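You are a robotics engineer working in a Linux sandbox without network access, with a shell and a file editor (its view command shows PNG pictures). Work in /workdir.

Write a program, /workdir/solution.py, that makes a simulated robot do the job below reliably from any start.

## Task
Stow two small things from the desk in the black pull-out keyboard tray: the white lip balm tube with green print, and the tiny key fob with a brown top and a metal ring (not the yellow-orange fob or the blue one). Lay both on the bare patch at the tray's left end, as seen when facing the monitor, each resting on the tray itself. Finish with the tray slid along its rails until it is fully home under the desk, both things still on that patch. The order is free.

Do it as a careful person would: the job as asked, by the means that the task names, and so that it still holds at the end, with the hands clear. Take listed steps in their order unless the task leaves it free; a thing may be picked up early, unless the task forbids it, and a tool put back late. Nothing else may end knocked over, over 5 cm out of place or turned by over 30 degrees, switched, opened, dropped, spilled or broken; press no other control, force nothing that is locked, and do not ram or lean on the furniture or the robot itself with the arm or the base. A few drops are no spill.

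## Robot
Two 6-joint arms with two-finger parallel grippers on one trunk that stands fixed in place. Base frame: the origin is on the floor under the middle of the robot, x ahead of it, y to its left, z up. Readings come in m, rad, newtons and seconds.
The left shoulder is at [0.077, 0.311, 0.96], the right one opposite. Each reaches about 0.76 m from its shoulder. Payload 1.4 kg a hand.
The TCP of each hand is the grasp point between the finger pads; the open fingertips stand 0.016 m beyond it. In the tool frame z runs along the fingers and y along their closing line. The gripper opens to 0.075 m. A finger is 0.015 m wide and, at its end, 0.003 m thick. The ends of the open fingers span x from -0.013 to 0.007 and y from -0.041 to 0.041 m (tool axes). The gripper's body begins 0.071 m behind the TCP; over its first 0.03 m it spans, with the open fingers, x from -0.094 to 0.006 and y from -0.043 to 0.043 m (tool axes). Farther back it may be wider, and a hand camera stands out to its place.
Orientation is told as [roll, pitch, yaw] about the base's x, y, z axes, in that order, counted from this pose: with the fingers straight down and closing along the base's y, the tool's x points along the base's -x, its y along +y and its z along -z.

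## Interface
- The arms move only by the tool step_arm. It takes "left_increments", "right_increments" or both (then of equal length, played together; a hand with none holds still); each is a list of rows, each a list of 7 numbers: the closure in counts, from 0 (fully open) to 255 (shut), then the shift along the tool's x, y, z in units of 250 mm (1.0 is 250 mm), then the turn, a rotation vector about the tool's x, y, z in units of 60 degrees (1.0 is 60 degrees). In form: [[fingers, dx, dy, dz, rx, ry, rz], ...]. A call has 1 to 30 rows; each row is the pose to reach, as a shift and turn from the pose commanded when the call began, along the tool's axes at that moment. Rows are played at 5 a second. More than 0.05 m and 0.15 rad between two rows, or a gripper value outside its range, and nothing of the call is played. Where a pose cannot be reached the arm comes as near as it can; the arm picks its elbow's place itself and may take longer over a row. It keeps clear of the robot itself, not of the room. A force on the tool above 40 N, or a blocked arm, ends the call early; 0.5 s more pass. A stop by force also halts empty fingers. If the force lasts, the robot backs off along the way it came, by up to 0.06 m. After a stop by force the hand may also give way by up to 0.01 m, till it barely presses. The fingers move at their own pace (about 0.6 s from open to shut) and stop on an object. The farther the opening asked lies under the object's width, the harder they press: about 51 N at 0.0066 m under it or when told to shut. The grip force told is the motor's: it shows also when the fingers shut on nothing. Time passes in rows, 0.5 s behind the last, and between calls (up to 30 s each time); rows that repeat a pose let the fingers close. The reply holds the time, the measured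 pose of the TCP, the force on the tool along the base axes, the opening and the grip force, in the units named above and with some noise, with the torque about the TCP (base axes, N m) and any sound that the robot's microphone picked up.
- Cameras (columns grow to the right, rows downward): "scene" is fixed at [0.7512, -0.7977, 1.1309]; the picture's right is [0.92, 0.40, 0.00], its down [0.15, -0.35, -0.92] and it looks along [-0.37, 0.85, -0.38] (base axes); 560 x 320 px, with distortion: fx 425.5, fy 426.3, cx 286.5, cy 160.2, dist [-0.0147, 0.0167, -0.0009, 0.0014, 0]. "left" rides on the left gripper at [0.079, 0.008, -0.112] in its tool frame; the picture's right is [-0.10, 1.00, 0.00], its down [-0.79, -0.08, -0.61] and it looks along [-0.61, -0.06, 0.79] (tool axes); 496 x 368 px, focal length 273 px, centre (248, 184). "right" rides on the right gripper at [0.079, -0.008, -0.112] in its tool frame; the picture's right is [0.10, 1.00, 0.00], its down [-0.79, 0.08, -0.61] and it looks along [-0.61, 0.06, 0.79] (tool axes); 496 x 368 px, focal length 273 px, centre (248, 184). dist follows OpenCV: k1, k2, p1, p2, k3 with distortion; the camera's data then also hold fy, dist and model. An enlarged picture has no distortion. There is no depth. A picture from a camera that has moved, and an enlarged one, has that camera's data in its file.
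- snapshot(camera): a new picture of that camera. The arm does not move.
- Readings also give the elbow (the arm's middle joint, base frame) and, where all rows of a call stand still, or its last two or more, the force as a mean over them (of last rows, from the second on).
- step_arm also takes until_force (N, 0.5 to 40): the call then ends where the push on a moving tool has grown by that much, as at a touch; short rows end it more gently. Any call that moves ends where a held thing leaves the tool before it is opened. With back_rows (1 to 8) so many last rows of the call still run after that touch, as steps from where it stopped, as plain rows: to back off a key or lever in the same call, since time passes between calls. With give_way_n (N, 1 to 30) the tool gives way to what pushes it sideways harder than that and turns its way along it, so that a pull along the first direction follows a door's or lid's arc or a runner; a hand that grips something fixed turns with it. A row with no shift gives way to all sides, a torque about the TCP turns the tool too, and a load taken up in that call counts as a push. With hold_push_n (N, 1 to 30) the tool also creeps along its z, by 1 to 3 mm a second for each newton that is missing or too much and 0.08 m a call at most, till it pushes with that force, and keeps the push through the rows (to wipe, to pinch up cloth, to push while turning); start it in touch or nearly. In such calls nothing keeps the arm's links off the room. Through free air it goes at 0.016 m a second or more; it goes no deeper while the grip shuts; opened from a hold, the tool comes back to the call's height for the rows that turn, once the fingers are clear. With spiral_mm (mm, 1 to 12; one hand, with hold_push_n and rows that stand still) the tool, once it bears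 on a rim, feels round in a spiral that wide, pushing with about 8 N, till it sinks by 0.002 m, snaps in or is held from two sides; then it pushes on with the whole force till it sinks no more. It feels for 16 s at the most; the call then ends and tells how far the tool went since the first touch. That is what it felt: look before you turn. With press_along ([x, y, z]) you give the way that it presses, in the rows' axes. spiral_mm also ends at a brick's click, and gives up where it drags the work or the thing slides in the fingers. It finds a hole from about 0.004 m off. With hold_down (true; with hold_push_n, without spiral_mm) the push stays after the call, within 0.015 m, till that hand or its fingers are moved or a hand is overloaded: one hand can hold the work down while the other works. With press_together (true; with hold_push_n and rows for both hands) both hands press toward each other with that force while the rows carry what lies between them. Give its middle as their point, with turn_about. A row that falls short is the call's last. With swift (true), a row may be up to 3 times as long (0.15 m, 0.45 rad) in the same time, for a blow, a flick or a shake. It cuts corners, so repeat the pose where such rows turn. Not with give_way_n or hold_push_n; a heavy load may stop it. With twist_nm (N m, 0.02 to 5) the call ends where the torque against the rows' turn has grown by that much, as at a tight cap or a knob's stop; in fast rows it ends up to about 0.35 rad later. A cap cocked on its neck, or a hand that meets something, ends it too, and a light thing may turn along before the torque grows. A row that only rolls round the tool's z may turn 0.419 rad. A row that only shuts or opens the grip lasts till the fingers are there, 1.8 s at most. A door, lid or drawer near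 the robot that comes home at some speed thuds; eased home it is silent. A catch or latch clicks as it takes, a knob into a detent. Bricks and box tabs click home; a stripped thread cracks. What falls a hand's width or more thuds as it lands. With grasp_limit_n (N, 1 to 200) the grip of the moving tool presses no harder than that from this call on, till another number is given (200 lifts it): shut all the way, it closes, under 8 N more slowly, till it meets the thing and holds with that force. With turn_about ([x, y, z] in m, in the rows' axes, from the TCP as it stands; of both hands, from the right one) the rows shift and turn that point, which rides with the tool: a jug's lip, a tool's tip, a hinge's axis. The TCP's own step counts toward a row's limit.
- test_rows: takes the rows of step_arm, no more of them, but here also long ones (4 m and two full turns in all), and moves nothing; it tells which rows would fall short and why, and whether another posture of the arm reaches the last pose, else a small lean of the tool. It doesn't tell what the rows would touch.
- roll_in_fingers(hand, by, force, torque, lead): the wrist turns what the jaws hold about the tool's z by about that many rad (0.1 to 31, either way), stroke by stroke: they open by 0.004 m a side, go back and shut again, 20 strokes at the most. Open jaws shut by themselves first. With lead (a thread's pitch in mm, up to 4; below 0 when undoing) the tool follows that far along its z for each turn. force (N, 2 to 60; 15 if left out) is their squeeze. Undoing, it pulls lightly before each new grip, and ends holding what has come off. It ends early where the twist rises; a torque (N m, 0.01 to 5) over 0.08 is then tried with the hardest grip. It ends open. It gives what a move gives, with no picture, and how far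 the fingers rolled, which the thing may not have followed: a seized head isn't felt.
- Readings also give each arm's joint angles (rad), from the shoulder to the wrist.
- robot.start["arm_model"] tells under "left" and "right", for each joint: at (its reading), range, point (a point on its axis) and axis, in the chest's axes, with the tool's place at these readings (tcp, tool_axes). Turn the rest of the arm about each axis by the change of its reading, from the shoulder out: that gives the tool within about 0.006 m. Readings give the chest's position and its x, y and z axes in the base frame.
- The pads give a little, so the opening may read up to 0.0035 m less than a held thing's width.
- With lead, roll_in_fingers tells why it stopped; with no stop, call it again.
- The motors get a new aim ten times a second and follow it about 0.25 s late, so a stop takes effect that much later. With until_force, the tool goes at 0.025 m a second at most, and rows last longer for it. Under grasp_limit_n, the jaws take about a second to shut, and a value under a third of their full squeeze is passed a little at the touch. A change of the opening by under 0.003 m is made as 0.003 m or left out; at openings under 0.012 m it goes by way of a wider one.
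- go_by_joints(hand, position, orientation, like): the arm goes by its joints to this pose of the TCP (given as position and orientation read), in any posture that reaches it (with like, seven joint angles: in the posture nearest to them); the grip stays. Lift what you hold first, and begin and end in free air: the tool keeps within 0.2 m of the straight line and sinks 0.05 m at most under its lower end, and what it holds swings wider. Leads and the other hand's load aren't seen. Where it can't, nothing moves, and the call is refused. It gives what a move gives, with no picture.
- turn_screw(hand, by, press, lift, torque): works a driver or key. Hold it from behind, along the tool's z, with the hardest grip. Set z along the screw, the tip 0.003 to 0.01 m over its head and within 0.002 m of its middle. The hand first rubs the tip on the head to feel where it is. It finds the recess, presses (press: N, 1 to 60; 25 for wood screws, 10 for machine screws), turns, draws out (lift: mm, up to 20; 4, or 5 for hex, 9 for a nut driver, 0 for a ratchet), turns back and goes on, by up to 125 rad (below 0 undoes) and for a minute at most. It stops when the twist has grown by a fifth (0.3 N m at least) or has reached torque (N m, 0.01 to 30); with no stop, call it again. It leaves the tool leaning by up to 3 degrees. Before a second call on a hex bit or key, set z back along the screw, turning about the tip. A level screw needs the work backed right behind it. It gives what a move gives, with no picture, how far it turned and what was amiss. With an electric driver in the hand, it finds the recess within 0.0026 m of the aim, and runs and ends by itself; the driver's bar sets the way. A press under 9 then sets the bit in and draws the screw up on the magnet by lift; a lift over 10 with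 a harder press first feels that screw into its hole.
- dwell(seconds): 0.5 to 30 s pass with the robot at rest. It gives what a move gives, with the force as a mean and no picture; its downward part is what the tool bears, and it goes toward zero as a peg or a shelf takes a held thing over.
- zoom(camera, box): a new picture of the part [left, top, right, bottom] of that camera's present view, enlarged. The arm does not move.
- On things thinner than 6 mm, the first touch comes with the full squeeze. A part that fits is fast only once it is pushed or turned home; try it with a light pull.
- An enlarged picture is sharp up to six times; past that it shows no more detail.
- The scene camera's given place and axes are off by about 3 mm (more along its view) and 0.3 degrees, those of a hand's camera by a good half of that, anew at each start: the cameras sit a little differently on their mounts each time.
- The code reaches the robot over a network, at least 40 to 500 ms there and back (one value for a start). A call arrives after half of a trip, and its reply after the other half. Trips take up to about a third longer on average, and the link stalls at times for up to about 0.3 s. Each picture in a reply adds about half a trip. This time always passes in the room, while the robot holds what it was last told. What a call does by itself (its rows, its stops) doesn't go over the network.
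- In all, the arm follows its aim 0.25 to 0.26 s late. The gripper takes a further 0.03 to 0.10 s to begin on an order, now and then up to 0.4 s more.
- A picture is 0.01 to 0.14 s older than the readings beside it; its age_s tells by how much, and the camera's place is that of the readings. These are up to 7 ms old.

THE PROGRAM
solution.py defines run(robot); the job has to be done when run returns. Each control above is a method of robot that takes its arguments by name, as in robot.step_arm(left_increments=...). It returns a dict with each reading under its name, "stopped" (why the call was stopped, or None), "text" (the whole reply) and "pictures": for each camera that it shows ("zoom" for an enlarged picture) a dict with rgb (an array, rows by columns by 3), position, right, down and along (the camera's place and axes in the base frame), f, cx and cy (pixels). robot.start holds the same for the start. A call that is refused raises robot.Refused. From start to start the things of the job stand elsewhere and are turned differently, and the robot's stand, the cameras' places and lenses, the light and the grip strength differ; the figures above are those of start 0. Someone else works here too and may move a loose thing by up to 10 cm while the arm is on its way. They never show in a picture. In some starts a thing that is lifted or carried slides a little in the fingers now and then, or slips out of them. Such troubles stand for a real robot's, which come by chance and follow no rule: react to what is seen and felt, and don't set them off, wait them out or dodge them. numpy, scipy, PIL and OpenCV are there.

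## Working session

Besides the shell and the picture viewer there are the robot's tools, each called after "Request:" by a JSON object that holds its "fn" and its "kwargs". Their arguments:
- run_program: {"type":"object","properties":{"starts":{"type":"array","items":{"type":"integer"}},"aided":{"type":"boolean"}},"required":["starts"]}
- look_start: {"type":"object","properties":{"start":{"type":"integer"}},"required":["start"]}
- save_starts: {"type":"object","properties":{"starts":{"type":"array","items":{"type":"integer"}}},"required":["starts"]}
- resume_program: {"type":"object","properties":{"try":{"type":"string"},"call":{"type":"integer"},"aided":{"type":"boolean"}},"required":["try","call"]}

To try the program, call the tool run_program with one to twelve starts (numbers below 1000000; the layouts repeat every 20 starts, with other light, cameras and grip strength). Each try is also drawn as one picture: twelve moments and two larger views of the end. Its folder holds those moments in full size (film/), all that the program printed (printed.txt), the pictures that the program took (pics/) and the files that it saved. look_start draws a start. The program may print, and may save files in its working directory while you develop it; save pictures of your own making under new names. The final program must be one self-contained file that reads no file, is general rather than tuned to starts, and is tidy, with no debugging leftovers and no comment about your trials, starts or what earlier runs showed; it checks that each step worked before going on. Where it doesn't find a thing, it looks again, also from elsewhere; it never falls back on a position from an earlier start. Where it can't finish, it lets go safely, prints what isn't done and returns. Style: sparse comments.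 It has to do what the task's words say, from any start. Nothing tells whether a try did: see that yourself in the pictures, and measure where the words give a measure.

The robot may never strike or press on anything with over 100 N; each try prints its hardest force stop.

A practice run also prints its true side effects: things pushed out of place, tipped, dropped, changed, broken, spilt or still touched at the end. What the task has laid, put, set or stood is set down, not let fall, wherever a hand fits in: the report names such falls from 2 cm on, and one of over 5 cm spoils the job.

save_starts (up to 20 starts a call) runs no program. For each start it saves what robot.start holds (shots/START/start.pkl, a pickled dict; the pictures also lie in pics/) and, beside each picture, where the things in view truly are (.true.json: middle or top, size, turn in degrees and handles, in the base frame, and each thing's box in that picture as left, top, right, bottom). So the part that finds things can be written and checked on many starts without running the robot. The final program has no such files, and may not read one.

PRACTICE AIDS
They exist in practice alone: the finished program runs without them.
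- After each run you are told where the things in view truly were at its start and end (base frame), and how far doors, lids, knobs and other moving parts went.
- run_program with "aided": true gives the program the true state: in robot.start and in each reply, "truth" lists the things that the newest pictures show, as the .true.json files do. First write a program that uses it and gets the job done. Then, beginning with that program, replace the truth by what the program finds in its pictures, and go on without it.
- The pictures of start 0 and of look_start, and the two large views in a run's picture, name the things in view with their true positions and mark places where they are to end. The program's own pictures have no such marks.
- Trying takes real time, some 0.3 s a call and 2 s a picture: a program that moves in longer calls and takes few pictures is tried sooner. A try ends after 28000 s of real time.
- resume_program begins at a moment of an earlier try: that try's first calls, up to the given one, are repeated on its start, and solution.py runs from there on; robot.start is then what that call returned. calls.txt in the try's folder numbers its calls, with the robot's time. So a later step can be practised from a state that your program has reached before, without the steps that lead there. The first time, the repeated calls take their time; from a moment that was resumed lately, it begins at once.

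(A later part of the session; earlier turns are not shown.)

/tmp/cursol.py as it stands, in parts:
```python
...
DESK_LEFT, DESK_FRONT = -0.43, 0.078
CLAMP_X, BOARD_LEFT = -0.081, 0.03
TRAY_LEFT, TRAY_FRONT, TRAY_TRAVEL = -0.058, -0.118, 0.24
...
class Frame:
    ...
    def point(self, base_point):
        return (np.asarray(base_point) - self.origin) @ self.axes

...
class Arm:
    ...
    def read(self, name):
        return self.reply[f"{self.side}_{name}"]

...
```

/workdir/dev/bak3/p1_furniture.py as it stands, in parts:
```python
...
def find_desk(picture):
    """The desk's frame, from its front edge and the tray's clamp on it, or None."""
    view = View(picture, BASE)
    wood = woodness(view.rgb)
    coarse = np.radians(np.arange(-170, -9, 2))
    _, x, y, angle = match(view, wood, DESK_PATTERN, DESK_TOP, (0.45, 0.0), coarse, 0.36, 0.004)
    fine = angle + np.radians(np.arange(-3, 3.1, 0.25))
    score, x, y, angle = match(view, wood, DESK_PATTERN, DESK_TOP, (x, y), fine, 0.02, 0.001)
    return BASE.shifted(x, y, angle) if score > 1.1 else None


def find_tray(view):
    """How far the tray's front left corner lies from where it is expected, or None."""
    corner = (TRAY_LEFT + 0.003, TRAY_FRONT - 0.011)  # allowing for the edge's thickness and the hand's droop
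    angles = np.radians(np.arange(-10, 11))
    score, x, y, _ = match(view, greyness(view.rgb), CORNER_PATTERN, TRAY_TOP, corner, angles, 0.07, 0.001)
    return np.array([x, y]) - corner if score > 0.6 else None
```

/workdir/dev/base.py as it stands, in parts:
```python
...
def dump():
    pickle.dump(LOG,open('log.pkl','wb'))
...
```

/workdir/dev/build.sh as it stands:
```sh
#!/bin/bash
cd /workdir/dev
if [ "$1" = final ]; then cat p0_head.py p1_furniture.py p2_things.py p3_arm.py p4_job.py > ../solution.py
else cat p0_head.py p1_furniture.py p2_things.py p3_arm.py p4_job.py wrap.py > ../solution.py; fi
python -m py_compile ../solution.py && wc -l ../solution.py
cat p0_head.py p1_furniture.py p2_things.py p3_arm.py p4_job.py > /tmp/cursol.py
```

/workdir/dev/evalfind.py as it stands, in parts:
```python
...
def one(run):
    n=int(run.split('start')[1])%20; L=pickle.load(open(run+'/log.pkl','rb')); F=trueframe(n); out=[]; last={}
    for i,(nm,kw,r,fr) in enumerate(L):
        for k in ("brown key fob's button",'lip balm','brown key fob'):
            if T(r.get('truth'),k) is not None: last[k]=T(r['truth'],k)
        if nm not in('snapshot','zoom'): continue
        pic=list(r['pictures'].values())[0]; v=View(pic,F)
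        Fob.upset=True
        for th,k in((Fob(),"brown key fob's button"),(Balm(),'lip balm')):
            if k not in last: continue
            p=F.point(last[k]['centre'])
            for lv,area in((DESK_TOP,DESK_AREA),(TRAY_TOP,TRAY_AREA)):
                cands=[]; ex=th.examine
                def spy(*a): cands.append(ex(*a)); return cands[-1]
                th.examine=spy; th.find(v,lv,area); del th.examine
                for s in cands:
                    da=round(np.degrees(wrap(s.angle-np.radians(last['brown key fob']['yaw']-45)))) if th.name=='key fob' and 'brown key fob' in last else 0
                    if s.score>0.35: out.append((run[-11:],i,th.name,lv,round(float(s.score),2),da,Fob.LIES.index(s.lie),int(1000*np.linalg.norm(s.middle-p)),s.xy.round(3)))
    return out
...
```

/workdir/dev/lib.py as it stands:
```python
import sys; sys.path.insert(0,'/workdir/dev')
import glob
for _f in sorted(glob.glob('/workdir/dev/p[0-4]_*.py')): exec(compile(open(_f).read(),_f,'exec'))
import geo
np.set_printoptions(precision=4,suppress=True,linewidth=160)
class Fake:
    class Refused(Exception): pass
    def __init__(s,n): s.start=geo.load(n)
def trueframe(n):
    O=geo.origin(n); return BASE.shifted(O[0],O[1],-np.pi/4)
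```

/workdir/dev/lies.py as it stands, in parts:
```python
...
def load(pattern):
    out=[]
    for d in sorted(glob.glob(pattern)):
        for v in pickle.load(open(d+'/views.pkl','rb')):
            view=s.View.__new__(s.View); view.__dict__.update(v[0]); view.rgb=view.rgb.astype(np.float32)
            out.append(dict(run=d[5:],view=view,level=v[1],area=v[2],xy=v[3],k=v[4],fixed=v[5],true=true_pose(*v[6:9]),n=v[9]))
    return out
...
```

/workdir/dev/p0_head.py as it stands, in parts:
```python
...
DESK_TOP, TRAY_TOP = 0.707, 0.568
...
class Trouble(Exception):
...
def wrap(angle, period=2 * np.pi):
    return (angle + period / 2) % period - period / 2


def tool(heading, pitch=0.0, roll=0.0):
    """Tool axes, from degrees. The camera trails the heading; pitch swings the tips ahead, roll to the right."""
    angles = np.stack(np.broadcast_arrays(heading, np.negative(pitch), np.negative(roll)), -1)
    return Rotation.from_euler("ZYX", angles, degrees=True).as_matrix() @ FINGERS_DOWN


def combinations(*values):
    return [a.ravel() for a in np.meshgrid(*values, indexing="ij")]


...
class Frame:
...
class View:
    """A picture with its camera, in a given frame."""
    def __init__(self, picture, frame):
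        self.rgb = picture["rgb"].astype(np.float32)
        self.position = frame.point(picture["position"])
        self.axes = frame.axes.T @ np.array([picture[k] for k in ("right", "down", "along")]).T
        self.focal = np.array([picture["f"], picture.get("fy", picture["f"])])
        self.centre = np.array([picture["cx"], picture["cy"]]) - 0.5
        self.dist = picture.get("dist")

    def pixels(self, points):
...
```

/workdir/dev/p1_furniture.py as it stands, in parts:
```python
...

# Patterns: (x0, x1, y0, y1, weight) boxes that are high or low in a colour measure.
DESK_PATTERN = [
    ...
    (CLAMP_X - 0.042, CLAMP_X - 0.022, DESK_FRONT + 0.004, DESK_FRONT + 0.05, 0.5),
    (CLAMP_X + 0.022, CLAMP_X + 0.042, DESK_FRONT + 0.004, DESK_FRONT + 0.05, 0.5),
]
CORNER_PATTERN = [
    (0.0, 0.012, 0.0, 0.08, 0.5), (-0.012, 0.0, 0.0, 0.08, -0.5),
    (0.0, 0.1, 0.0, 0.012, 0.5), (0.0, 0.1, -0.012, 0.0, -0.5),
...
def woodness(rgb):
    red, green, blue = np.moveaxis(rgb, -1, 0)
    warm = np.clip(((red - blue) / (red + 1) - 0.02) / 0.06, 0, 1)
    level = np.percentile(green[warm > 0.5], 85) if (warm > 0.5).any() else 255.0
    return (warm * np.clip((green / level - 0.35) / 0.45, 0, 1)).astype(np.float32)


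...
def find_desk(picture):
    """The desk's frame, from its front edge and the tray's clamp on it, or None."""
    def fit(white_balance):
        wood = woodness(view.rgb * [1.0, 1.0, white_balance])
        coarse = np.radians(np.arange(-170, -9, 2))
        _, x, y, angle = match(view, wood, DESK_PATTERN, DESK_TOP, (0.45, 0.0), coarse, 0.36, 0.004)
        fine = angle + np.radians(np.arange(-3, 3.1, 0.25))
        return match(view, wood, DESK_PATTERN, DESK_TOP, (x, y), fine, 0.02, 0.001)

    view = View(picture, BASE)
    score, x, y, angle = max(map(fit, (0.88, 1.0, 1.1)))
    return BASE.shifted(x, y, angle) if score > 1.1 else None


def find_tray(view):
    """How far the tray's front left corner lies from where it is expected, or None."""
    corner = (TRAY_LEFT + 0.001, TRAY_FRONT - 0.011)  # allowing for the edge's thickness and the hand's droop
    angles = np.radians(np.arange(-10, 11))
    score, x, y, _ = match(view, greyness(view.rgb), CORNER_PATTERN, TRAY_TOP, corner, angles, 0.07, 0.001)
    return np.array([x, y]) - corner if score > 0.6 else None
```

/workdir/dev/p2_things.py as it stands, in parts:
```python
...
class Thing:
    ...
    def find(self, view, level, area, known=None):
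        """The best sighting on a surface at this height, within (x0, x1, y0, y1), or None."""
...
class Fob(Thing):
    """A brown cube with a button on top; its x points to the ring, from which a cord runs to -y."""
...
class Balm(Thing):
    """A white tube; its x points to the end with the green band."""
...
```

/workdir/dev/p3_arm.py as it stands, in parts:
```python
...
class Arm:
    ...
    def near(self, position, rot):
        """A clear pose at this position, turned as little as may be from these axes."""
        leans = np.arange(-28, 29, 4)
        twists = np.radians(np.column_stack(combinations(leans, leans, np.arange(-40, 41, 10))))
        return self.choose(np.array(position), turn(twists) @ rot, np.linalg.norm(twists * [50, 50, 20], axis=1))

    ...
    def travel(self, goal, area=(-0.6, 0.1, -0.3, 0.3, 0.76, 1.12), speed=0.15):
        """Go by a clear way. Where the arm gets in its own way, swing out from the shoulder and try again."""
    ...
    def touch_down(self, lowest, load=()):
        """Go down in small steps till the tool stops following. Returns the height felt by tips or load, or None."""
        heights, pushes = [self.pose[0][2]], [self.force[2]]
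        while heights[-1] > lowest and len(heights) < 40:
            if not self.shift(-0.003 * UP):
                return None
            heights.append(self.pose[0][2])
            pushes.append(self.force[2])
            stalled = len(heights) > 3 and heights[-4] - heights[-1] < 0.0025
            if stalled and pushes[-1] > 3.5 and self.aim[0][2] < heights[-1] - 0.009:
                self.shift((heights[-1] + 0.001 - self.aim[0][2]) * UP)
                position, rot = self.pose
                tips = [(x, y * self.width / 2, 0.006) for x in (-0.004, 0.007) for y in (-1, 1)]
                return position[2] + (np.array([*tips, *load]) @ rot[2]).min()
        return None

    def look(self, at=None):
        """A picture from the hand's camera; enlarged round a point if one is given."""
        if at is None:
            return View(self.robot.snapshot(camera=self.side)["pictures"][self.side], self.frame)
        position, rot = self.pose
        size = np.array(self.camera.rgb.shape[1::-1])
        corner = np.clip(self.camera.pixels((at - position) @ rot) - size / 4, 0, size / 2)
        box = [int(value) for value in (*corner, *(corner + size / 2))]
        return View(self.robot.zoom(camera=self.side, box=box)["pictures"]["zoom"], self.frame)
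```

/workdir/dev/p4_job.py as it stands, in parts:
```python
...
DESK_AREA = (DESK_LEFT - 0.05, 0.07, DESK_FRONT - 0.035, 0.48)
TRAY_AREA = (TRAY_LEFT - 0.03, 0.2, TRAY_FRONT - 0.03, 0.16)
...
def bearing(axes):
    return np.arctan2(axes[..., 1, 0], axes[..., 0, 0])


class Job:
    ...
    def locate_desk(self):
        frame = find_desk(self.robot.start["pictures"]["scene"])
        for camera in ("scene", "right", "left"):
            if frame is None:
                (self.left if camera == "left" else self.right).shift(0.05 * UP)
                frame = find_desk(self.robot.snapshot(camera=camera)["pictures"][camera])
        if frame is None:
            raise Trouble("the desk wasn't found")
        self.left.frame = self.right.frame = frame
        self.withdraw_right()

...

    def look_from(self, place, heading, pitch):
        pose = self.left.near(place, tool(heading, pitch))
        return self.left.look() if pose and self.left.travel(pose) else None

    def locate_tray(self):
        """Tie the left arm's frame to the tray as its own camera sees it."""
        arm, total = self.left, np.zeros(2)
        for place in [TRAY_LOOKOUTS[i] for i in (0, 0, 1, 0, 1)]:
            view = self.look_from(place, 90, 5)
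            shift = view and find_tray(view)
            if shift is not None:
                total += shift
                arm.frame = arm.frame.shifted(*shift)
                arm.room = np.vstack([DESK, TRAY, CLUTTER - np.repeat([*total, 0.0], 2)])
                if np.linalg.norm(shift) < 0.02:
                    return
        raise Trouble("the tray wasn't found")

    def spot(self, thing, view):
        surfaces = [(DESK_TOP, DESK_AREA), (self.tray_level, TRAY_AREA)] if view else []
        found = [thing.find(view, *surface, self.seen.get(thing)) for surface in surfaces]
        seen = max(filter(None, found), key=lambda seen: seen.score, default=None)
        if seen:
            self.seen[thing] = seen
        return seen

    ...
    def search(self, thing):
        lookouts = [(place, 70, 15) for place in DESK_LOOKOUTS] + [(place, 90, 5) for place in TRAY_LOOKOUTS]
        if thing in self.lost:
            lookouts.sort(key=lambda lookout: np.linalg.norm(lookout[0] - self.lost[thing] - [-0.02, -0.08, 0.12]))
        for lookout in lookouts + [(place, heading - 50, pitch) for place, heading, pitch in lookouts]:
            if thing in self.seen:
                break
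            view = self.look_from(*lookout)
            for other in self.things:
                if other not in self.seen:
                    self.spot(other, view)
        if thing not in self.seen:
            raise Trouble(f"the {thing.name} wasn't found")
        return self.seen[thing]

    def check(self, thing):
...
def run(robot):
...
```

View /workdir/v/desk.png

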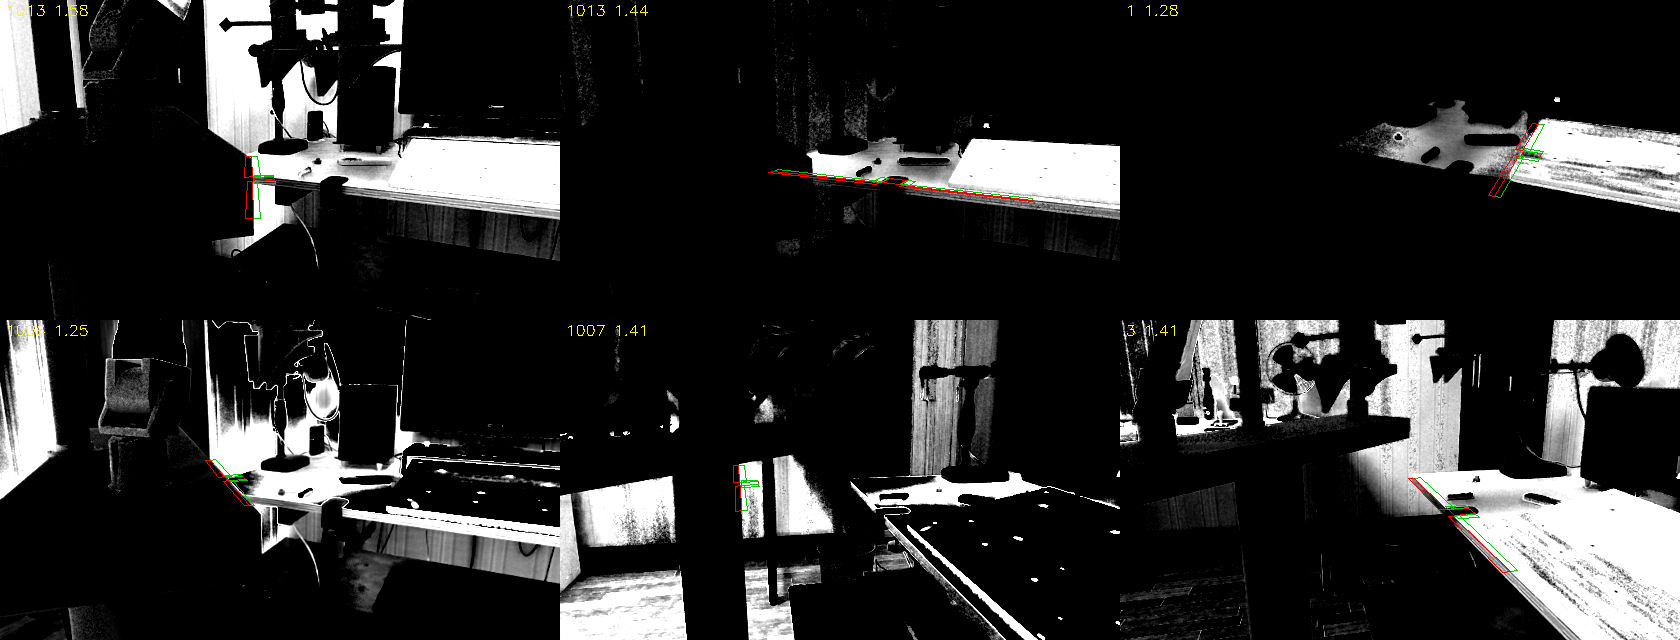

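```bash
cd /workdir/dev; cp bak3/p1_furniture.py p1_furniture.py; python3 - <<'E'
def rep(f,a,b):
    s=open(f).read(); assert s.count(a)==1,(f,a,s.count(a)); open(f,'w').write(s.replace(a,b))
rep('p1_furniture.py','corner = (TRAY_LEFT + 0.003, TRAY_FRONT - 0.011)','corner = (TRAY_LEFT + 0.001, TRAY_FRONT - 0.011)')
rep('p1_furniture.py','''    (CLAMP_X + 0.022, CLAMP_X + 0.042, DESK_FRONT + 0.004, DESK_FRONT + 0.05, 0.5),
''','''    (CLAMP_X + 0.022, CLAMP_X + 0.042, DESK_FRONT + 0.004, DESK_FRONT + 0.05, 0.5),
    (-0.3, 0.25, DESK_FRONT + 0.06, DESK_FRONT + 0.18, 1.0),
    (-0.1, 0.25, DESK_FRONT - 0.18, DESK_FRONT - 0.1, -1.0),
''')
rep('p1_furniture.py','''    wood = woodness(view.rgb)
    coarse''','''    bright = view.rgb[view.rgb[..., 1] >= np.median(view.rgb[..., 1])] + 1
    white_balance = [1.0, 1.0, np.clip(np.median(bright[:, 0] / bright[:, 2]), 0.85, 1.12)]
    wood = np.maximum(woodness(view.rgb * white_balance), view.rgb[..., 0] > BURNT)
    coarse''')
rep('p1_furniture.py','''# Patterns: (x0''','''BURNT = 248  # from this pixel value on, colours are washed out
# Patterns: (x0''')
rep('p1_furniture.py','if score > 1.1 else None','if score > 1.8 else None')
E
cat > stressdesk.py <<'E'
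exec(open('/workdir/dev/lib.py').read())
import os
from multiprocessing import Pool
cv2.setNumThreads(1)
_m=match; S=[]
def match(*a):
    r=_m(*a); S.append(r[0]); return r
def one(n):
    pic=geo.load(n)['pictures']['scene']; F=trueframe(n%20); res=[]
    for g in GAINS:
        p=dict(pic); p['rgb']=np.clip(pic['rgb']*np.array(g),0,255)
        f=find_desk(p)
        res.append((999 if f is None else int(1000*np.linalg.norm(F.point(f.origin)[:2])+100*abs(bearing(F.axes.T@f.axes))),S[-1]))
    return n,res
GAINS=[(1,1,1),(1.25,1.25,1.25),(1.55,1.55,1.55),(1.07,1,.93),(.93,1,1.07),(1.12,1.2,1.28)]
if __name__=='__main__':
    R=Pool(2).map(one,sorted(map(int,os.listdir('/workdir/shots'))))
    A=np.array([r[1] for r in R]); K=np.array([r[0] for r in R])
    for i,g in enumerate(GAINS):
        c,s=A[:,i].T; print(g,'median',np.median(c),'scores',np.percentile(s[c<45],[0,5,50]).round(2),'none',[(int(k),round(float(v),2)) for k,v in zip(K[c==999],s[c==999])],'wrong',[(int(k),int(v),round(float(w),2)) for k,v,w in zip(K,c,s) if 40<=v<999])
E
cd ..; time OMP_NUM_THREADS=1 python3 dev/stressdesk.py
```

```text
(1, 1, 1) median 8.0 scores [2.25 2.29 2.49] none [] wrong []
(1.25, 1.25, 1.25) median 8.5 scores [2.15 2.22 2.55] none [(1006, 1.79)] wrong []
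(1.55, 1.55, 1.55) median 13.5 scores [1.83 2.12 2.48] none [] wrong [(5, 41, 2.08), (20, 506, 1.86), (22, 41, 2.66), (23, 46, 2.17), (27, 62, 2.15), (1000, 565, 2.06), (1003, 46, 2.53), (1005, 69, 2.34), (1006, 559, 2.2)]
(1.07, 1, 0.93) median 8.0 scores [2.21 2.26 2.49] none [] wrong [(1015, 40, 2.22)]
(0.93, 1, 1.07) median 8.0 scores [2.21 2.25 2.49] none [] wrong []
(1.12, 1.2, 1.28) median 8.0 scores [2.12 2.29 2.6 ] none [] wrong [(1015, 41, 2.29)]
real	2m54.353s
user	4m51.968s
sys	0m35.632s
```

```bash
cd /workdir/dev; python3 - <<'E'
def rep(f,a,b):
    s=open(f).read(); assert s.count(a)==1,(f,a,s.count(a)); open(f,'w').write(s.replace(a,b))
rep('p1_furniture.py','if score > 1.8 else None','if score > 1.95 else None')
rep('p3_arm.py','''        position, rot = self.pose
        size = np.array(self.camera.rgb.shape[1::-1])
        corner = np.clip(self.camera.pixels((at - position) @ rot) - size / 4, 0, size / 2)
        box = [int(value) for value in (*corner, *(corner + size / 2))]
        return View(self.robot.zoom(camera=self.side, box=box)["pictures"]["zoom"], self.frame)
''','''        position, rot = self.pose
        return self.enlarge(self.camera.pixels((at - position) @ rot))

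    def enlarge(self, pixel):
        size = self.camera.size
        corner = np.clip(pixel - size / 4, 0, size / 2)
        box = [int(value) for value in (*corner, *(corner + size / 2))]
        return View(self.robot.zoom(camera=self.side, box=box)["pictures"]["zoom"], self.frame)

    def survey(self):
        """A wide picture and, if that is washed out, its parts: enlarged pictures have their own exposure."""
        view = self.look()
        yield view
        if (view.rgb.min(-1) > BURNT).mean() > 0.03:
            for down, across in zip(*combinations([0.25, 0.5], [0.5, 0.25, 0.75])):
                yield self.enlarge(view.size * [across, down])
''')
rep('p0_head.py','''        self.position = frame.point(picture["position"])
''','''        self.size = np.array(self.rgb.shape[1::-1])
        self.position = frame.point(picture["position"])
''')
rep('p4_job.py','''    def look_from(self, place, heading, pitch):
        pose = self.left.near(place, tool(heading, pitch))
        return self.left.look() if pose and self.left.travel(pose) else None
''','''    def reach_lookout(self, place, heading, pitch):
        pose = self.left.near(place, tool(heading, pitch))
        return pose and self.left.travel(pose)
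''')
rep('p4_job.py','''            view = self.look_from(place, 90, 5)
            shift = view and find_tray(view)
''','''            shift = find_tray(arm.look()) if self.reach_lookout(place, 90, 5) else None
''')
rep('p4_job.py','''        surfaces = [(DESK_TOP, DESK_AREA), (self.tray_level, TRAY_AREA)] if view else []
''','''        surfaces = [(DESK_TOP, DESK_AREA), (self.tray_level, TRAY_AREA)]
''')
rep('p4_job.py','''        for lookout in lookouts + [(place, heading - 50, pitch) for place, heading, pitch in lookouts]:
            if thing in self.seen:
                break
            view = self.look_from(*lookout)
            for other in self.things:
                if other not in self.seen:
                    self.spot(other, view)
        if thing not in self.seen:
            raise Trouble(f"the {thing.name} wasn't found")
        return self.seen[thing]
''','''        lookouts += [(place, heading - 50, pitch) for place, heading, pitch in lookouts]
        views = (view for lookout in lookouts if self.reach_lookout(*lookout) for view in self.left.survey())
        while thing not in self.seen:
            view = next(views, None)
            if view is None:
                raise Trouble(f"the {thing.name} wasn't found")
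            for other in self.things:
                if other not in self.seen:
                    self.spot(other, view)
        return self.seen[thing]
''')
E
cat > stressthings.py <<'E'
exec(open('/workdir/dev/lib.py').read())
import pickle,sys,collections
from multiprocessing import Pool
cv2.setNumThreads(1)
GAINS=[(1,1,1),(.65,.65,.65),(1.3,1.3,1.3),(1.07,1,.93),(.93,1,1.07),(1,1.05,1),(1,.95,1)]
def one(run):
    L=pickle.load(open(run+'/log.pkl','rb')); out=[]
    for i,(nm,kw,r,fr) in enumerate(L):
        if nm not in('snapshot','zoom'): continue
        pic=list(r['pictures'].values())[0]; F=Frame(*fr)
        def view(g):
            p=dict(pic); p['rgb']=np.clip(pic['rgb']*np.array(g),0,255); return View(p,F)
        if nm=='snapshot' and i<9:
            base=find_tray(view(GAINS[0]))
            if base is not None and view(GAINS[0]).position[2]<0.85:
                for g in GAINS[1:]:
                    s=find_tray(view(g)); out.append(('tray','wide','',g,run[5:],i,None if s is None else np.linalg.norm(s-base),0,0))
        for th in (Fob(),Balm()):
            for lv,area in((DESK_TOP,DESK_AREA),(TRAY_TOP+.003,TRAY_AREA)):
                base=th.find(view(GAINS[0]),lv,area)
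                if not base or base.score<th.LEAST_SCORE+.08: continue
                for g in GAINS[1:]:
                    s=th.find(view(g),lv,area)
                    out.append((th.name,'wide' if nm=='snapshot' else 'zoom','desk' if lv>.7 else 'tray',g,run[5:],i,s and np.linalg.norm(s.xy-base.xy),s and abs(wrap(s.angle-base.angle)),s and s.score))
    return out
if __name__=='__main__':
    runs=[r for a in sys.argv[1:] for r in sorted(glob.glob(a)) if glob.glob(r+'/log.pkl')]
    res=sum(Pool(2).map(one,runs,1),[]); pickle.dump(res,open('/tmp/stress.pkl','wb'))
    G=collections.defaultdict(list)
    for x in res: G[x[:4]].append(x)
    for k in sorted(G):
        v=G[k]; miss=[x[4][4:]+':'+str(x[5]) for x in v if x[6] is None]; off=[x[4][4:]+':'+str(x[5]) for x in v if x[6] is not None and (x[6]>.004 or x[7]>.3)]
        if miss or off: print(k,len(v),'miss',len(miss),miss[:4],'off',len(off),off[:4])
E
./build.sh; cd ..; time OMP_NUM_THREADS=1 python3 dev/stressthings.py 'runs/023_*' 'runs/020_*'
```

```text
1298 ../solution.py
('key fob', 'wide', 'desk', (0.65, 0.65, 0.65)) 15 miss 0 [] off 1 ['start112:57']
('key fob', 'wide', 'desk', (0.93, 1, 1.07)) 15 miss 0 [] off 1 ['start112:57']
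('key fob', 'wide', 'desk', (1.3, 1.3, 1.3)) 15 miss 0 [] off 2 ['start516:11', 'start114:8']
('key fob', 'wide', 'tray', (0.93, 1, 1.07)) 4 miss 1 ['start514:93'] off 0 []
('key fob', 'zoom', 'desk', (0.93, 1, 1.07)) 65 miss 0 [] off 1 ['start109:31']
('key fob', 'zoom', 'desk', (1.3, 1.3, 1.3)) 65 miss 0 [] off 1 ['start109:31']
('key fob', 'zoom', 'tray', (0.93, 1, 1.07)) 32 miss 1 ['start110:101'] off 0 []
('key fob', 'zoom', 'tray', (1.3, 1.3, 1.3)) 32 miss 1 ['start110:101'] off 0 []
('lip balm', 'wide', 'desk', (0.93, 1, 1.07)) 16 miss 1 ['start110:8'] off 0 []
('lip balm', 'wide', 'desk', (1.3, 1.3, 1.3)) 16 miss 5 ['start511:8', 'start514:8', 'start109:12', 'start110:8'] off 0 []
('lip balm', 'wide', 'tray', (0.65, 0.65, 0.65)) 11 miss 1 ['start513:54'] off 1 ['start515:51']
('lip balm', 'wide', 'tray', (0.93, 1, 1.07)) 11 miss 1 ['start119:121'] off 1 ['start515:51']
('lip balm', 'wide', 'tray', (1, 0.95, 1)) 11 miss 0 [] off 1 ['start515:51']
('lip balm', 'wide', 'tray', (1, 1.05, 1)) 11 miss 1 ['start515:51'] off 1 ['start115:54']
('lip balm', 'wide', 'tray', (1.07, 1, 0.93)) 11 miss 0 [] off 1 ['start515:51']
('lip balm', 'wide', 'tray', (1.3, 1.3, 1.3)) 11 miss 0 [] off 3 ['start513:54', 'start515:51', 'start115:54']
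('lip balm', 'zoom', 'desk', (1, 1.05, 1)) 50 miss 0 [] off 1 ['start514:27']
('lip balm', 'zoom', 'tray', (1, 1.05, 1)) 46 miss 0 [] off 2 ['start513:130', 'start111:95']
real	1m19.432s
user	2m21.451s
sys	0m3.796s
```

Request:
{"fn": "run_program", "kwargs": {"starts": [717,22,1015,1017], "aided": true}}

```text
start 717: the program ran to its end; ended at 335 s after 217 calls; force stops 0; side effects: none; picture: runs/028_start717/film.png
truly, at the start (base frame, m): lip balm middle [0.467, 0.099, 0.715], turned -45.0 degrees; keyboard tray top [0.487, -0.118, 0.568], turned -45.0 degrees; brown key fob middle [0.464, 0.257, 0.712], turned 95.0 degrees; keyboard tray middle [0.714, -0.284, 0.558], slid to 0.24 (shut 0.0, open 0.24); microphone boom wing knob middle [0.494, 0.462, 0.979], turned to 0.0 degrees (shut 0.0, open 90.0); microphone boom swivel middle [0.514, 0.441, 0.977], turned to -0.0 degrees (shut 0.0, open 60.0); microphone boom middle [0.541, 0.457, 1.003], turned to -0.0 degrees (shut 0.0, open 35.0); microphone stand middle [0.536, 0.456, 0.834], turned -45.0 degrees; brown key fob's button middle [0.453, 0.267, 0.72], slid to -0.0 (shut 0.0, open 0.004); lip balm cap middle [0.448, 0.08, 0.715], turned -45.0 degrees; left clamp knob middle [0.513, 0.021, 0.637], turned to 0.0 degrees (shut 0.0, open 90.0); microphone middle [0.695, 0.598, 1.02], turned to -0.0 degrees (shut 0.0, open 30.0)
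truly, at the end (base frame, m): lip balm middle [0.614, 0.061, 0.576], turned -46.0 degrees; keyboard tray top [0.656, 0.051, 0.568], turned -45.0 degrees; brown key fob middle [0.63, 0.014, 0.573], turned 45.0 degrees; keyboard tray middle [0.883, -0.114, 0.558], slid to -0.0 (shut 0.0, open 0.24); system key middle [0.683, -0.064, 0.593], slid to -0.0 (shut 0.0, open 0.004); left ctrl key middle [0.666, -0.047, 0.593], slid to -0.0 (shut 0.0, open 0.004); left Alt key middle [0.7, -0.081, 0.593], slid to -0.0 (shut 0.0, open 0.004); left clamp knob middle [0.513, 0.021, 0.637], turned to 0.0 degrees (shut 0.0, open 90.0); left shift key middle [0.687, -0.041, 0.594], slid to -0.0 (shut 0.0, open 0.004); Z key middle [0.708, -0.063, 0.594], slid to -0.0 (shut 0.0, open 0.004); space key middle [0.75, -0.132, 0.593], slid to -0.0 (shut 0.0, open 0.004); X key middle [0.722, -0.076, 0.594], slid to -0.0 (shut 0.0, open 0.004); C key middle [0.735, -0.09, 0.594], slid to -0.0 (shut 0.0, open 0.004); V key middle [0.748, -0.103, 0.594], slid to -0.0 (shut 0.0, open 0.004); lip balm cap middle [0.595, 0.042, 0.576], turned -46.0 degrees; caps lock key middle [0.697, -0.024, 0.595], slid to -0.0 (shut 0.0, open 0.004)
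truly, parts that move: keyboard tray slides from 0 (shut) to 240 (open) mm: 240 at the start, -0 to 240 on the way, -0 at the end; microphone boom wing knob turns from 0 (shut) to 90 (open) degrees: 0 at the start, 0 to 0 on the way, 0 at the end; microphone boom swivel turns from 0 (shut) to 60 (open) degrees: -0 at the start, -0 to -0 on the way, -0 at the end; microphone boom turns from 0 (shut) to 35 (open) degrees: -0 at the start, -0 to -0 on the way, -0 at the end; brown key fob's button slides from 0 (shut) to 4 (open) mm: -0 at the start, -0 to -0 on the way, -0 at the end; left clamp knob turns from 0 (shut) to 90 (open) degrees: 0 at the start, 0 to 0 on the way, 0 at the end; microphone turns from 0 (shut) to 30 (open) degrees: -0 at the start, -0 to -0 on the way, -0 at the end; left ctrl key slides from 0 (shut) to 4 (open) mm: -0 at the start, -0 to -0 on the way, -0 at the end
Done: the key fob and the lip balm lie on the patch, and the tray is home.
true origin in final frame [ 0.0081 -0.0102  0.568 ]

start 22: the program ran to its end; ended at 245 s after 161 calls; force stops 0; side effects: none; picture: runs/028_start22/film.png
truly, at the start (base frame, m): lip balm middle [0.361, 0.134, 0.715], turned -45.0 degrees; keyboard tray top [0.381, -0.083, 0.568], turned -45.0 degrees; brown key fob middle [0.424, 0.23, 0.712], turned 76.0 degrees; keyboard tray middle [0.608, -0.249, 0.558], slid to 0.24 (shut 0.0, open 0.24); brown key fob's button middle [0.417, 0.244, 0.72], slid to -0.0 (shut 0.0, open 0.004); lip balm cap middle [0.342, 0.115, 0.715], turned -45.0 degrees; white remote's on button middle [0.503, 0.213, 0.723], slid to -0.0 (shut 0.0, open 0.001); white remote's cooler button middle [0.517, 0.199, 0.723], slid to -0.0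 (shut 0.0, open 0.001); white remote's warmer button middle [0.522, 0.216, 0.723], slid to -0.0 (shut 0.0, open 0.001); white remote's mode button middle [0.537, 0.202, 0.723], slid to -0.0 (shut 0.0, open 0.001); microphone boom swivel middle [0.408, 0.477, 0.977], turned to -0.0 degrees (shut 0.0, open 60.0); white remote control middle [0.553, 0.197, 0.715], turned 72.0 degrees; microphone boom middle [0.435, 0.492, 1.003], turned to -0.0 degrees (shut 0.0, open 35.0); left speaker grille middle [0.626, 0.359, 0.849], turned -44.0 degrees; left clamp knob middle [0.407, 0.056, 0.637], turned to 0.0 degrees (shut 0.0, open 90.0); microphone stand middle [0.43, 0.492, 0.834], turned -45.0 degrees
truly, at the end (base frame, m): lip balm middle [0.515, 0.081, 0.576], turned -45.0 degrees; brown key fob middle [0.531, 0.037, 0.573], turned 46.0 degrees; keyboard tray middle [0.777, -0.079, 0.558], slid to 0.0 (shut 0.0, open 0.24); space key middle [0.644, -0.096, 0.593], slid to -0.0 (shut 0.0, open 0.004); right Alt key middle [0.694, -0.147, 0.593], slid to -0.0 (shut 0.0, open 0.004); Fn key middle [0.711, -0.164, 0.593], slid to -0.0 (shut 0.0, open 0.004); left Alt key middle [0.594, -0.046, 0.593], slid to -0.0 (shut 0.0, open 0.004); N key middle [0.669, -0.095, 0.594], slid to -0.0 (shut 0.0, open 0.004); B key middle [0.656, -0.081, 0.594], slid to -0.0 (shut 0.0, open 0.004); M key middle [0.682, -0.108, 0.594], slid to -0.0 (shut 0.0, open 0.004); menu key middle [0.727, -0.181, 0.593], slid to -0.0 (shut 0.0, open 0.004); V key middle [0.642, -0.068, 0.594], slid to -0.0 (shut 0.0, open 0.004); comma key middle [0.696, -0.122, 0.594], slid to -0.0 (shut 0.0, open 0.004); system key middle [0.577, -0.029, 0.593], slid to -0.0 (shut 0.0, open 0.004); C key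 middle [0.629, -0.054, 0.594], slid to -0.0 (shut 0.0, open 0.004); X key middle [0.616, -0.041, 0.594], slid to -0.0 (shut 0.0, open 0.004)
truly, parts that move: keyboard tray slides from 0 (shut) to 240 (open) mm: 240 at the start, -0 to 240 on the way, 0 at the end; brown key fob's button slides from 0 (shut) to 4 (open) mm: -0 at the start, -0 to -0 on the way, -0 at the end; white remote's on button slides from 0 (shut) to 1 (open) mm: -0 at the start, -0 to -0 on the way, -0 at the end; white remote's cooler button slides from 0 (shut) to 1 (open) mm: -0 at the start, -0 to -0 on the way, -0 at the end; white remote's warmer button slides from 0 (shut) to 1 (open) mm: -0 at the start, -0 to -0 on the way, -0 at the end; white remote's mode button slides from 0 (shut) to 1 (open) mm: -0 at the start, -0 to -0 on the way, -0 at the end; microphone boom swivel turns from 0 (shut) to 60 (open) degrees: -0 at the start, -0 to -0 on the way, -0 at the end; microphone boom turns from 0 (shut) to 35 (open) degrees: -0 at the start, -0 to -0 on the way, -0 at the end
Done: the key fob and the lip balm lie on the patch, and the tray is home.
true origin in final frame [-0.0023  0.0066  0.568 ]

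start 1015: the program ran to its end; ended at 233 s after 164 calls; force stops 0; side effects: none; picture: runs/028_start1015/film.png
truly, at the start (base frame, m): lip balm middle [0.432, 0.134, 0.715], turned -45.0 degrees; keyboard tray top [0.451, -0.083, 0.568], turned -45.0 degrees; brown key fob middle [0.462, 0.283, 0.712], turned -168.0 degrees; keyboard tray middle [0.678, -0.249, 0.558], slid to 0.24 (shut 0.0, open 0.24); lip balm cap middle [0.413, 0.115, 0.715], turned -45.0 degrees; brown key fob's button middle [0.453, 0.271, 0.72], slid to -0.0 (shut 0.0, open 0.004); white remote's on button middle [0.573, 0.213, 0.723], slid to -0.0 (shut 0.0, open 0.001); white remote's cooler button middle [0.588, 0.199, 0.723], slid to -0.0 (shut 0.0, open 0.001); white remote's warmer button middle [0.593, 0.215, 0.723], slid to -0.0 (shut 0.0, open 0.001); white remote's mode button middle [0.608, 0.202, 0.723], slid to -0.0 (shut 0.0, open 0.001); microphone boom swivel middle [0.479, 0.477, 0.977], turned to -0.0 degrees (shut 0.0, open 60.0); left clamp knob middle [0.477, 0.056, 0.637], turned to 0.0 degrees (shut 0.0, open 90.0); microphone boom wing knob middle [0.459, 0.497, 0.979], turned to 0.0 degrees (shut 0.0, open 90.0); white remote control middle [0.624, 0.196, 0.715], turned 72.0 degrees; microphone boom middle [0.506, 0.492, 1.003], turned to -0.0 degrees (shut 0.0, open 35.0); microphone stand middle [0.501, 0.491, 0.834], turned -45.0 degrees
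truly, at the end (base frame, m): lip balm middle [0.582, 0.08, 0.576], turned -53.0 degrees; keyboard tray top [0.621, 0.086, 0.568], turned -45.0 degrees; brown key fob middle [0.614, 0.047, 0.573], turned -160.0 degrees; keyboard tray middle [0.848, -0.079, 0.558], slid to 0.0 (shut 0.0, open 0.24); left clamp knob middle [0.477, 0.056, 0.637], turned to 0.0 degrees (shut 0.0, open 90.0); left ctrl key middle [0.631, -0.012, 0.593], slid to -0.0 (shut 0.0, open 0.004); system key middle [0.648, -0.029, 0.593], slid to -0.0 (shut 0.0, open 0.004); left Alt key middle [0.664, -0.046, 0.593], slid to -0.0 (shut 0.0, open 0.004); lip balm cap middle [0.561, 0.063, 0.576], turned -53.0 degrees; brown key fob's button middle [0.606, 0.033, 0.581], slid to -0.0 (shut 0.0, open 0.004); left shift key middle [0.651, -0.006, 0.594], slid to -0.0 (shut 0.0, open 0.004); Z key middle [0.673, -0.028, 0.594], slid to -0.0 (shut 0.0, open 0.004); X key middle [0.686, -0.041, 0.594], slid to -0.0 (shut 0.0, open 0.004); caps lock key middle [0.661, 0.011, 0.595], slid to -0.0 (shut 0.0, open 0.004); C key middle [0.699, -0.055, 0.594], slid to -0.0 (shut 0.0, open 0.004); space key middle [0.714, -0.097, 0.593], slid to -0.0 (shut 0.0, open 0.004)
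truly, parts that move: keyboard tray slides from 0 (shut) to 240 (open) mm: 240 at the start, -0 to 240 on the way, 0 at the end; brown key fob's button slides from 0 (shut) to 4 (open) mm: -0 at the start, -0 to -0 on the way, -0 at the end; white remote's on button slides from 0 (shut) to 1 (open) mm: -0 at the start, -0 to -0 on the way, -0 at the end; white remote's cooler button slides from 0 (shut) to 1 (open) mm: -0 at the start, -0 to -0 on the way, -0 at the end; white remote's warmer button slides from 0 (shut) to 1 (open) mm: -0 at the start, -0 to -0 on the way, -0 at the end; white remote's mode button slides from 0 (shut) to 1 (open) mm: -0 at the start, -0 to -0 on the way, -0 at the end; microphone boom swivel turns from 0 (shut) to 60 (open) degrees: -0 at the start, -0 to -0 on the way, -0 at the end; left clamp knob turns from 0 (shut) to 90 (open) degrees: 0 at the start, 0 to 0 on the way, 0 at the end
[145 t198.6] push(<function Job.plan_push.<locals>.<lambda> at 0x7f03b4f99080>, 0.5687050721816594) -> False
Done: the key fob and the lip balm lie on the patch, and the tray is home.
true origin in final frame [-0.0064  0.0037  0.568 ]

start 1017: the program ran to its end; ended at 261 s after 203 calls; force stops 0; side effects: none; picture: runs/028_start1017/film.png
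truly, at the start (base frame, m): lip balm middle [0.467, 0.099, 0.715], turned -45.0 degrees; keyboard tray top [0.487, -0.119, 0.568], turned -45.0 degrees; brown key fob middle [0.465, 0.256, 0.712], turned 95.0 degrees; keyboard tray middle [0.714, -0.284, 0.558], slid to 0.24 (shut 0.0, open 0.24); brown key fob's button middle [0.453, 0.267, 0.72], slid to -0.0 (shut 0.0, open 0.004); lip balm cap middle [0.448, 0.079, 0.715], turned -45.0 degrees; white remote's on button middle [0.609, 0.177, 0.723], slid to -0.0 (shut 0.0, open 0.001); white remote's cooler button middle [0.623, 0.163, 0.723], slid to -0.0 (shut 0.0, open 0.001); white remote's warmer button middle [0.629, 0.18, 0.723], slid to -0.0 (shut 0.0, open 0.001); microphone boom middle [0.542, 0.457, 1.003], turned to -0.0 degrees (shut 0.0, open 35.0); white remote's mode button middle [0.643, 0.166, 0.723], slid to -0.0 (shut 0.0, open 0.001); white remote control middle [0.659, 0.161, 0.715], turned 72.0 degrees; microphone stand middle [0.536, 0.456, 0.834], turned -45.0 degrees; left clamp knob middle [0.513, 0.021, 0.637], turned to 0.0 degrees (shut 0.0, open 90.0); left ctrl key middle [0.497, -0.217, 0.593], slid to -0.0 (shut 0.0, open 0.004); left shift key middle [0.517, -0.211, 0.594], slid to -0.0 (shut 0.0, open 0.004)
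truly, at the end (base frame, m): lip balm middle [0.619, 0.057, 0.576], turned -49.0 degrees; keyboard tray top [0.656, 0.051, 0.568], turned -45.0 degrees; brown key fob middle [0.636, 0.007, 0.573], turned 47.0 degrees; keyboard tray middle [0.883, -0.114, 0.558], slid to -0.0 (shut 0.0, open 0.24); system key middle [0.683, -0.064, 0.593], slid to -0.0 (shut 0.0, open 0.004); left ctrl key middle [0.666, -0.048, 0.593], slid to -0.0 (shut 0.0, open 0.004); left Alt key middle [0.7, -0.081, 0.593], slid to -0.0 (shut 0.0, open 0.004); left clamp knob middle [0.513, 0.021, 0.637], turned to 0.0 degrees (shut 0.0, open 90.0); left shift key middle [0.687, -0.041, 0.594], slid to -0.0 (shut 0.0, open 0.004); Z key middle [0.708, -0.063, 0.594], slid to -0.0 (shut 0.0, open 0.004); space key middle [0.75, -0.132, 0.593], slid to -0.0 (shut 0.0, open 0.004); X key middle [0.722, -0.076, 0.594], slid to -0.0 (shut 0.0, open 0.004); C key middle [0.735, -0.09, 0.594], slid to -0.0 (shut 0.0, open 0.004); V key middle [0.748, -0.103, 0.594], slid to -0.0 (shut 0.0, open 0.004); lip balm cap middle [0.599, 0.039, 0.576], turned -49.0 degrees; caps lock key middle [0.697, -0.024, 0.595], slid to -0.0 (shut 0.0, open 0.004)
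truly, parts that move: keyboard tray slides from 0 (shut) to 240 (open) mm: 240 at the start, -0 to 240 on the way, -0 at the end; brown key fob's button slides from 0 (shut) to 4 (open) mm: -0 at the start, -0 to -0 on the way, -0 at the end; white remote's on button slides from 0 (shut) to 1 (open) mm: -0 at the start, -0 to -0 on the way, -0 at the end; white remote's cooler button slides from 0 (shut) to 1 (open) mm: -0 at the start, -0 to -0 on the way, -0 at the end; white remote's warmer button slides from 0 (shut) to 1 (open) mm: -0 at the start, -0 to -0 on the way, -0 at the end; microphone boom turns from 0 (shut) to 35 (open) degrees: -0 at the start, -0 to -0 on the way, -0 at the end; white remote's mode button slides from 0 (shut) to 1 (open) mm: -0 at the start, -0 to -0 on the way, -0 at the end; left clamp knob turns from 0 (shut) to 90 (open) degrees: 0 at the start, 0 to 0 on the way, 0 at the end
   !! 199 ['heard: thud']
Done: the key fob and the lip balm lie on the patch, and the tray is home.
true origin in final frame [ 0.0067 -0.0106  0.568 ]
```

```bash
cd /workdir; cat dev/build.sh; ls dev; ls runs | tail -8
```

```text
#!/bin/bash
cd /workdir/dev
if [ "$1" = final ]; then cat p0_head.py p1_furniture.py p2_things.py p3_arm.py p4_job.py > ../solution.py
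else cat p0_head.py p1_furniture.py p2_things.py p3_arm.py p4_job.py wrap.py > ../solution.py; fi
python -m py_compile ../solution.py && wc -l ../solution.py
cat p0_head.py p1_furniture.py p2_things.py p3_arm.py p4_job.py > /tmp/cursol.py
bak1
bak2
bak3
base.py
build.sh
carryerr.py
cmpfob.py
deskcol.py
e1.py
e2.py
e3.py
e4.py
evalfind.py
evallies.py
expo.py
final_v1.py
final_v2.py
geo.py
judge.py
lib.py
lies.py
mont.py
monte.py
p0_head.py
p1_furniture.py
p2_things.py
p3_arm.py
p4_job.py
placeerr.py
plans.py
pushstat.py
raw.py
showbalm.py
showdesk.py
showfob.py
showlies.py
stressdesk.py
stressthings.py
sub.py
touch.py
wrap.py
024_start719
025_start717
026_start517
026_start717
028_start1015
028_start1017
028_start22
028_start717
```

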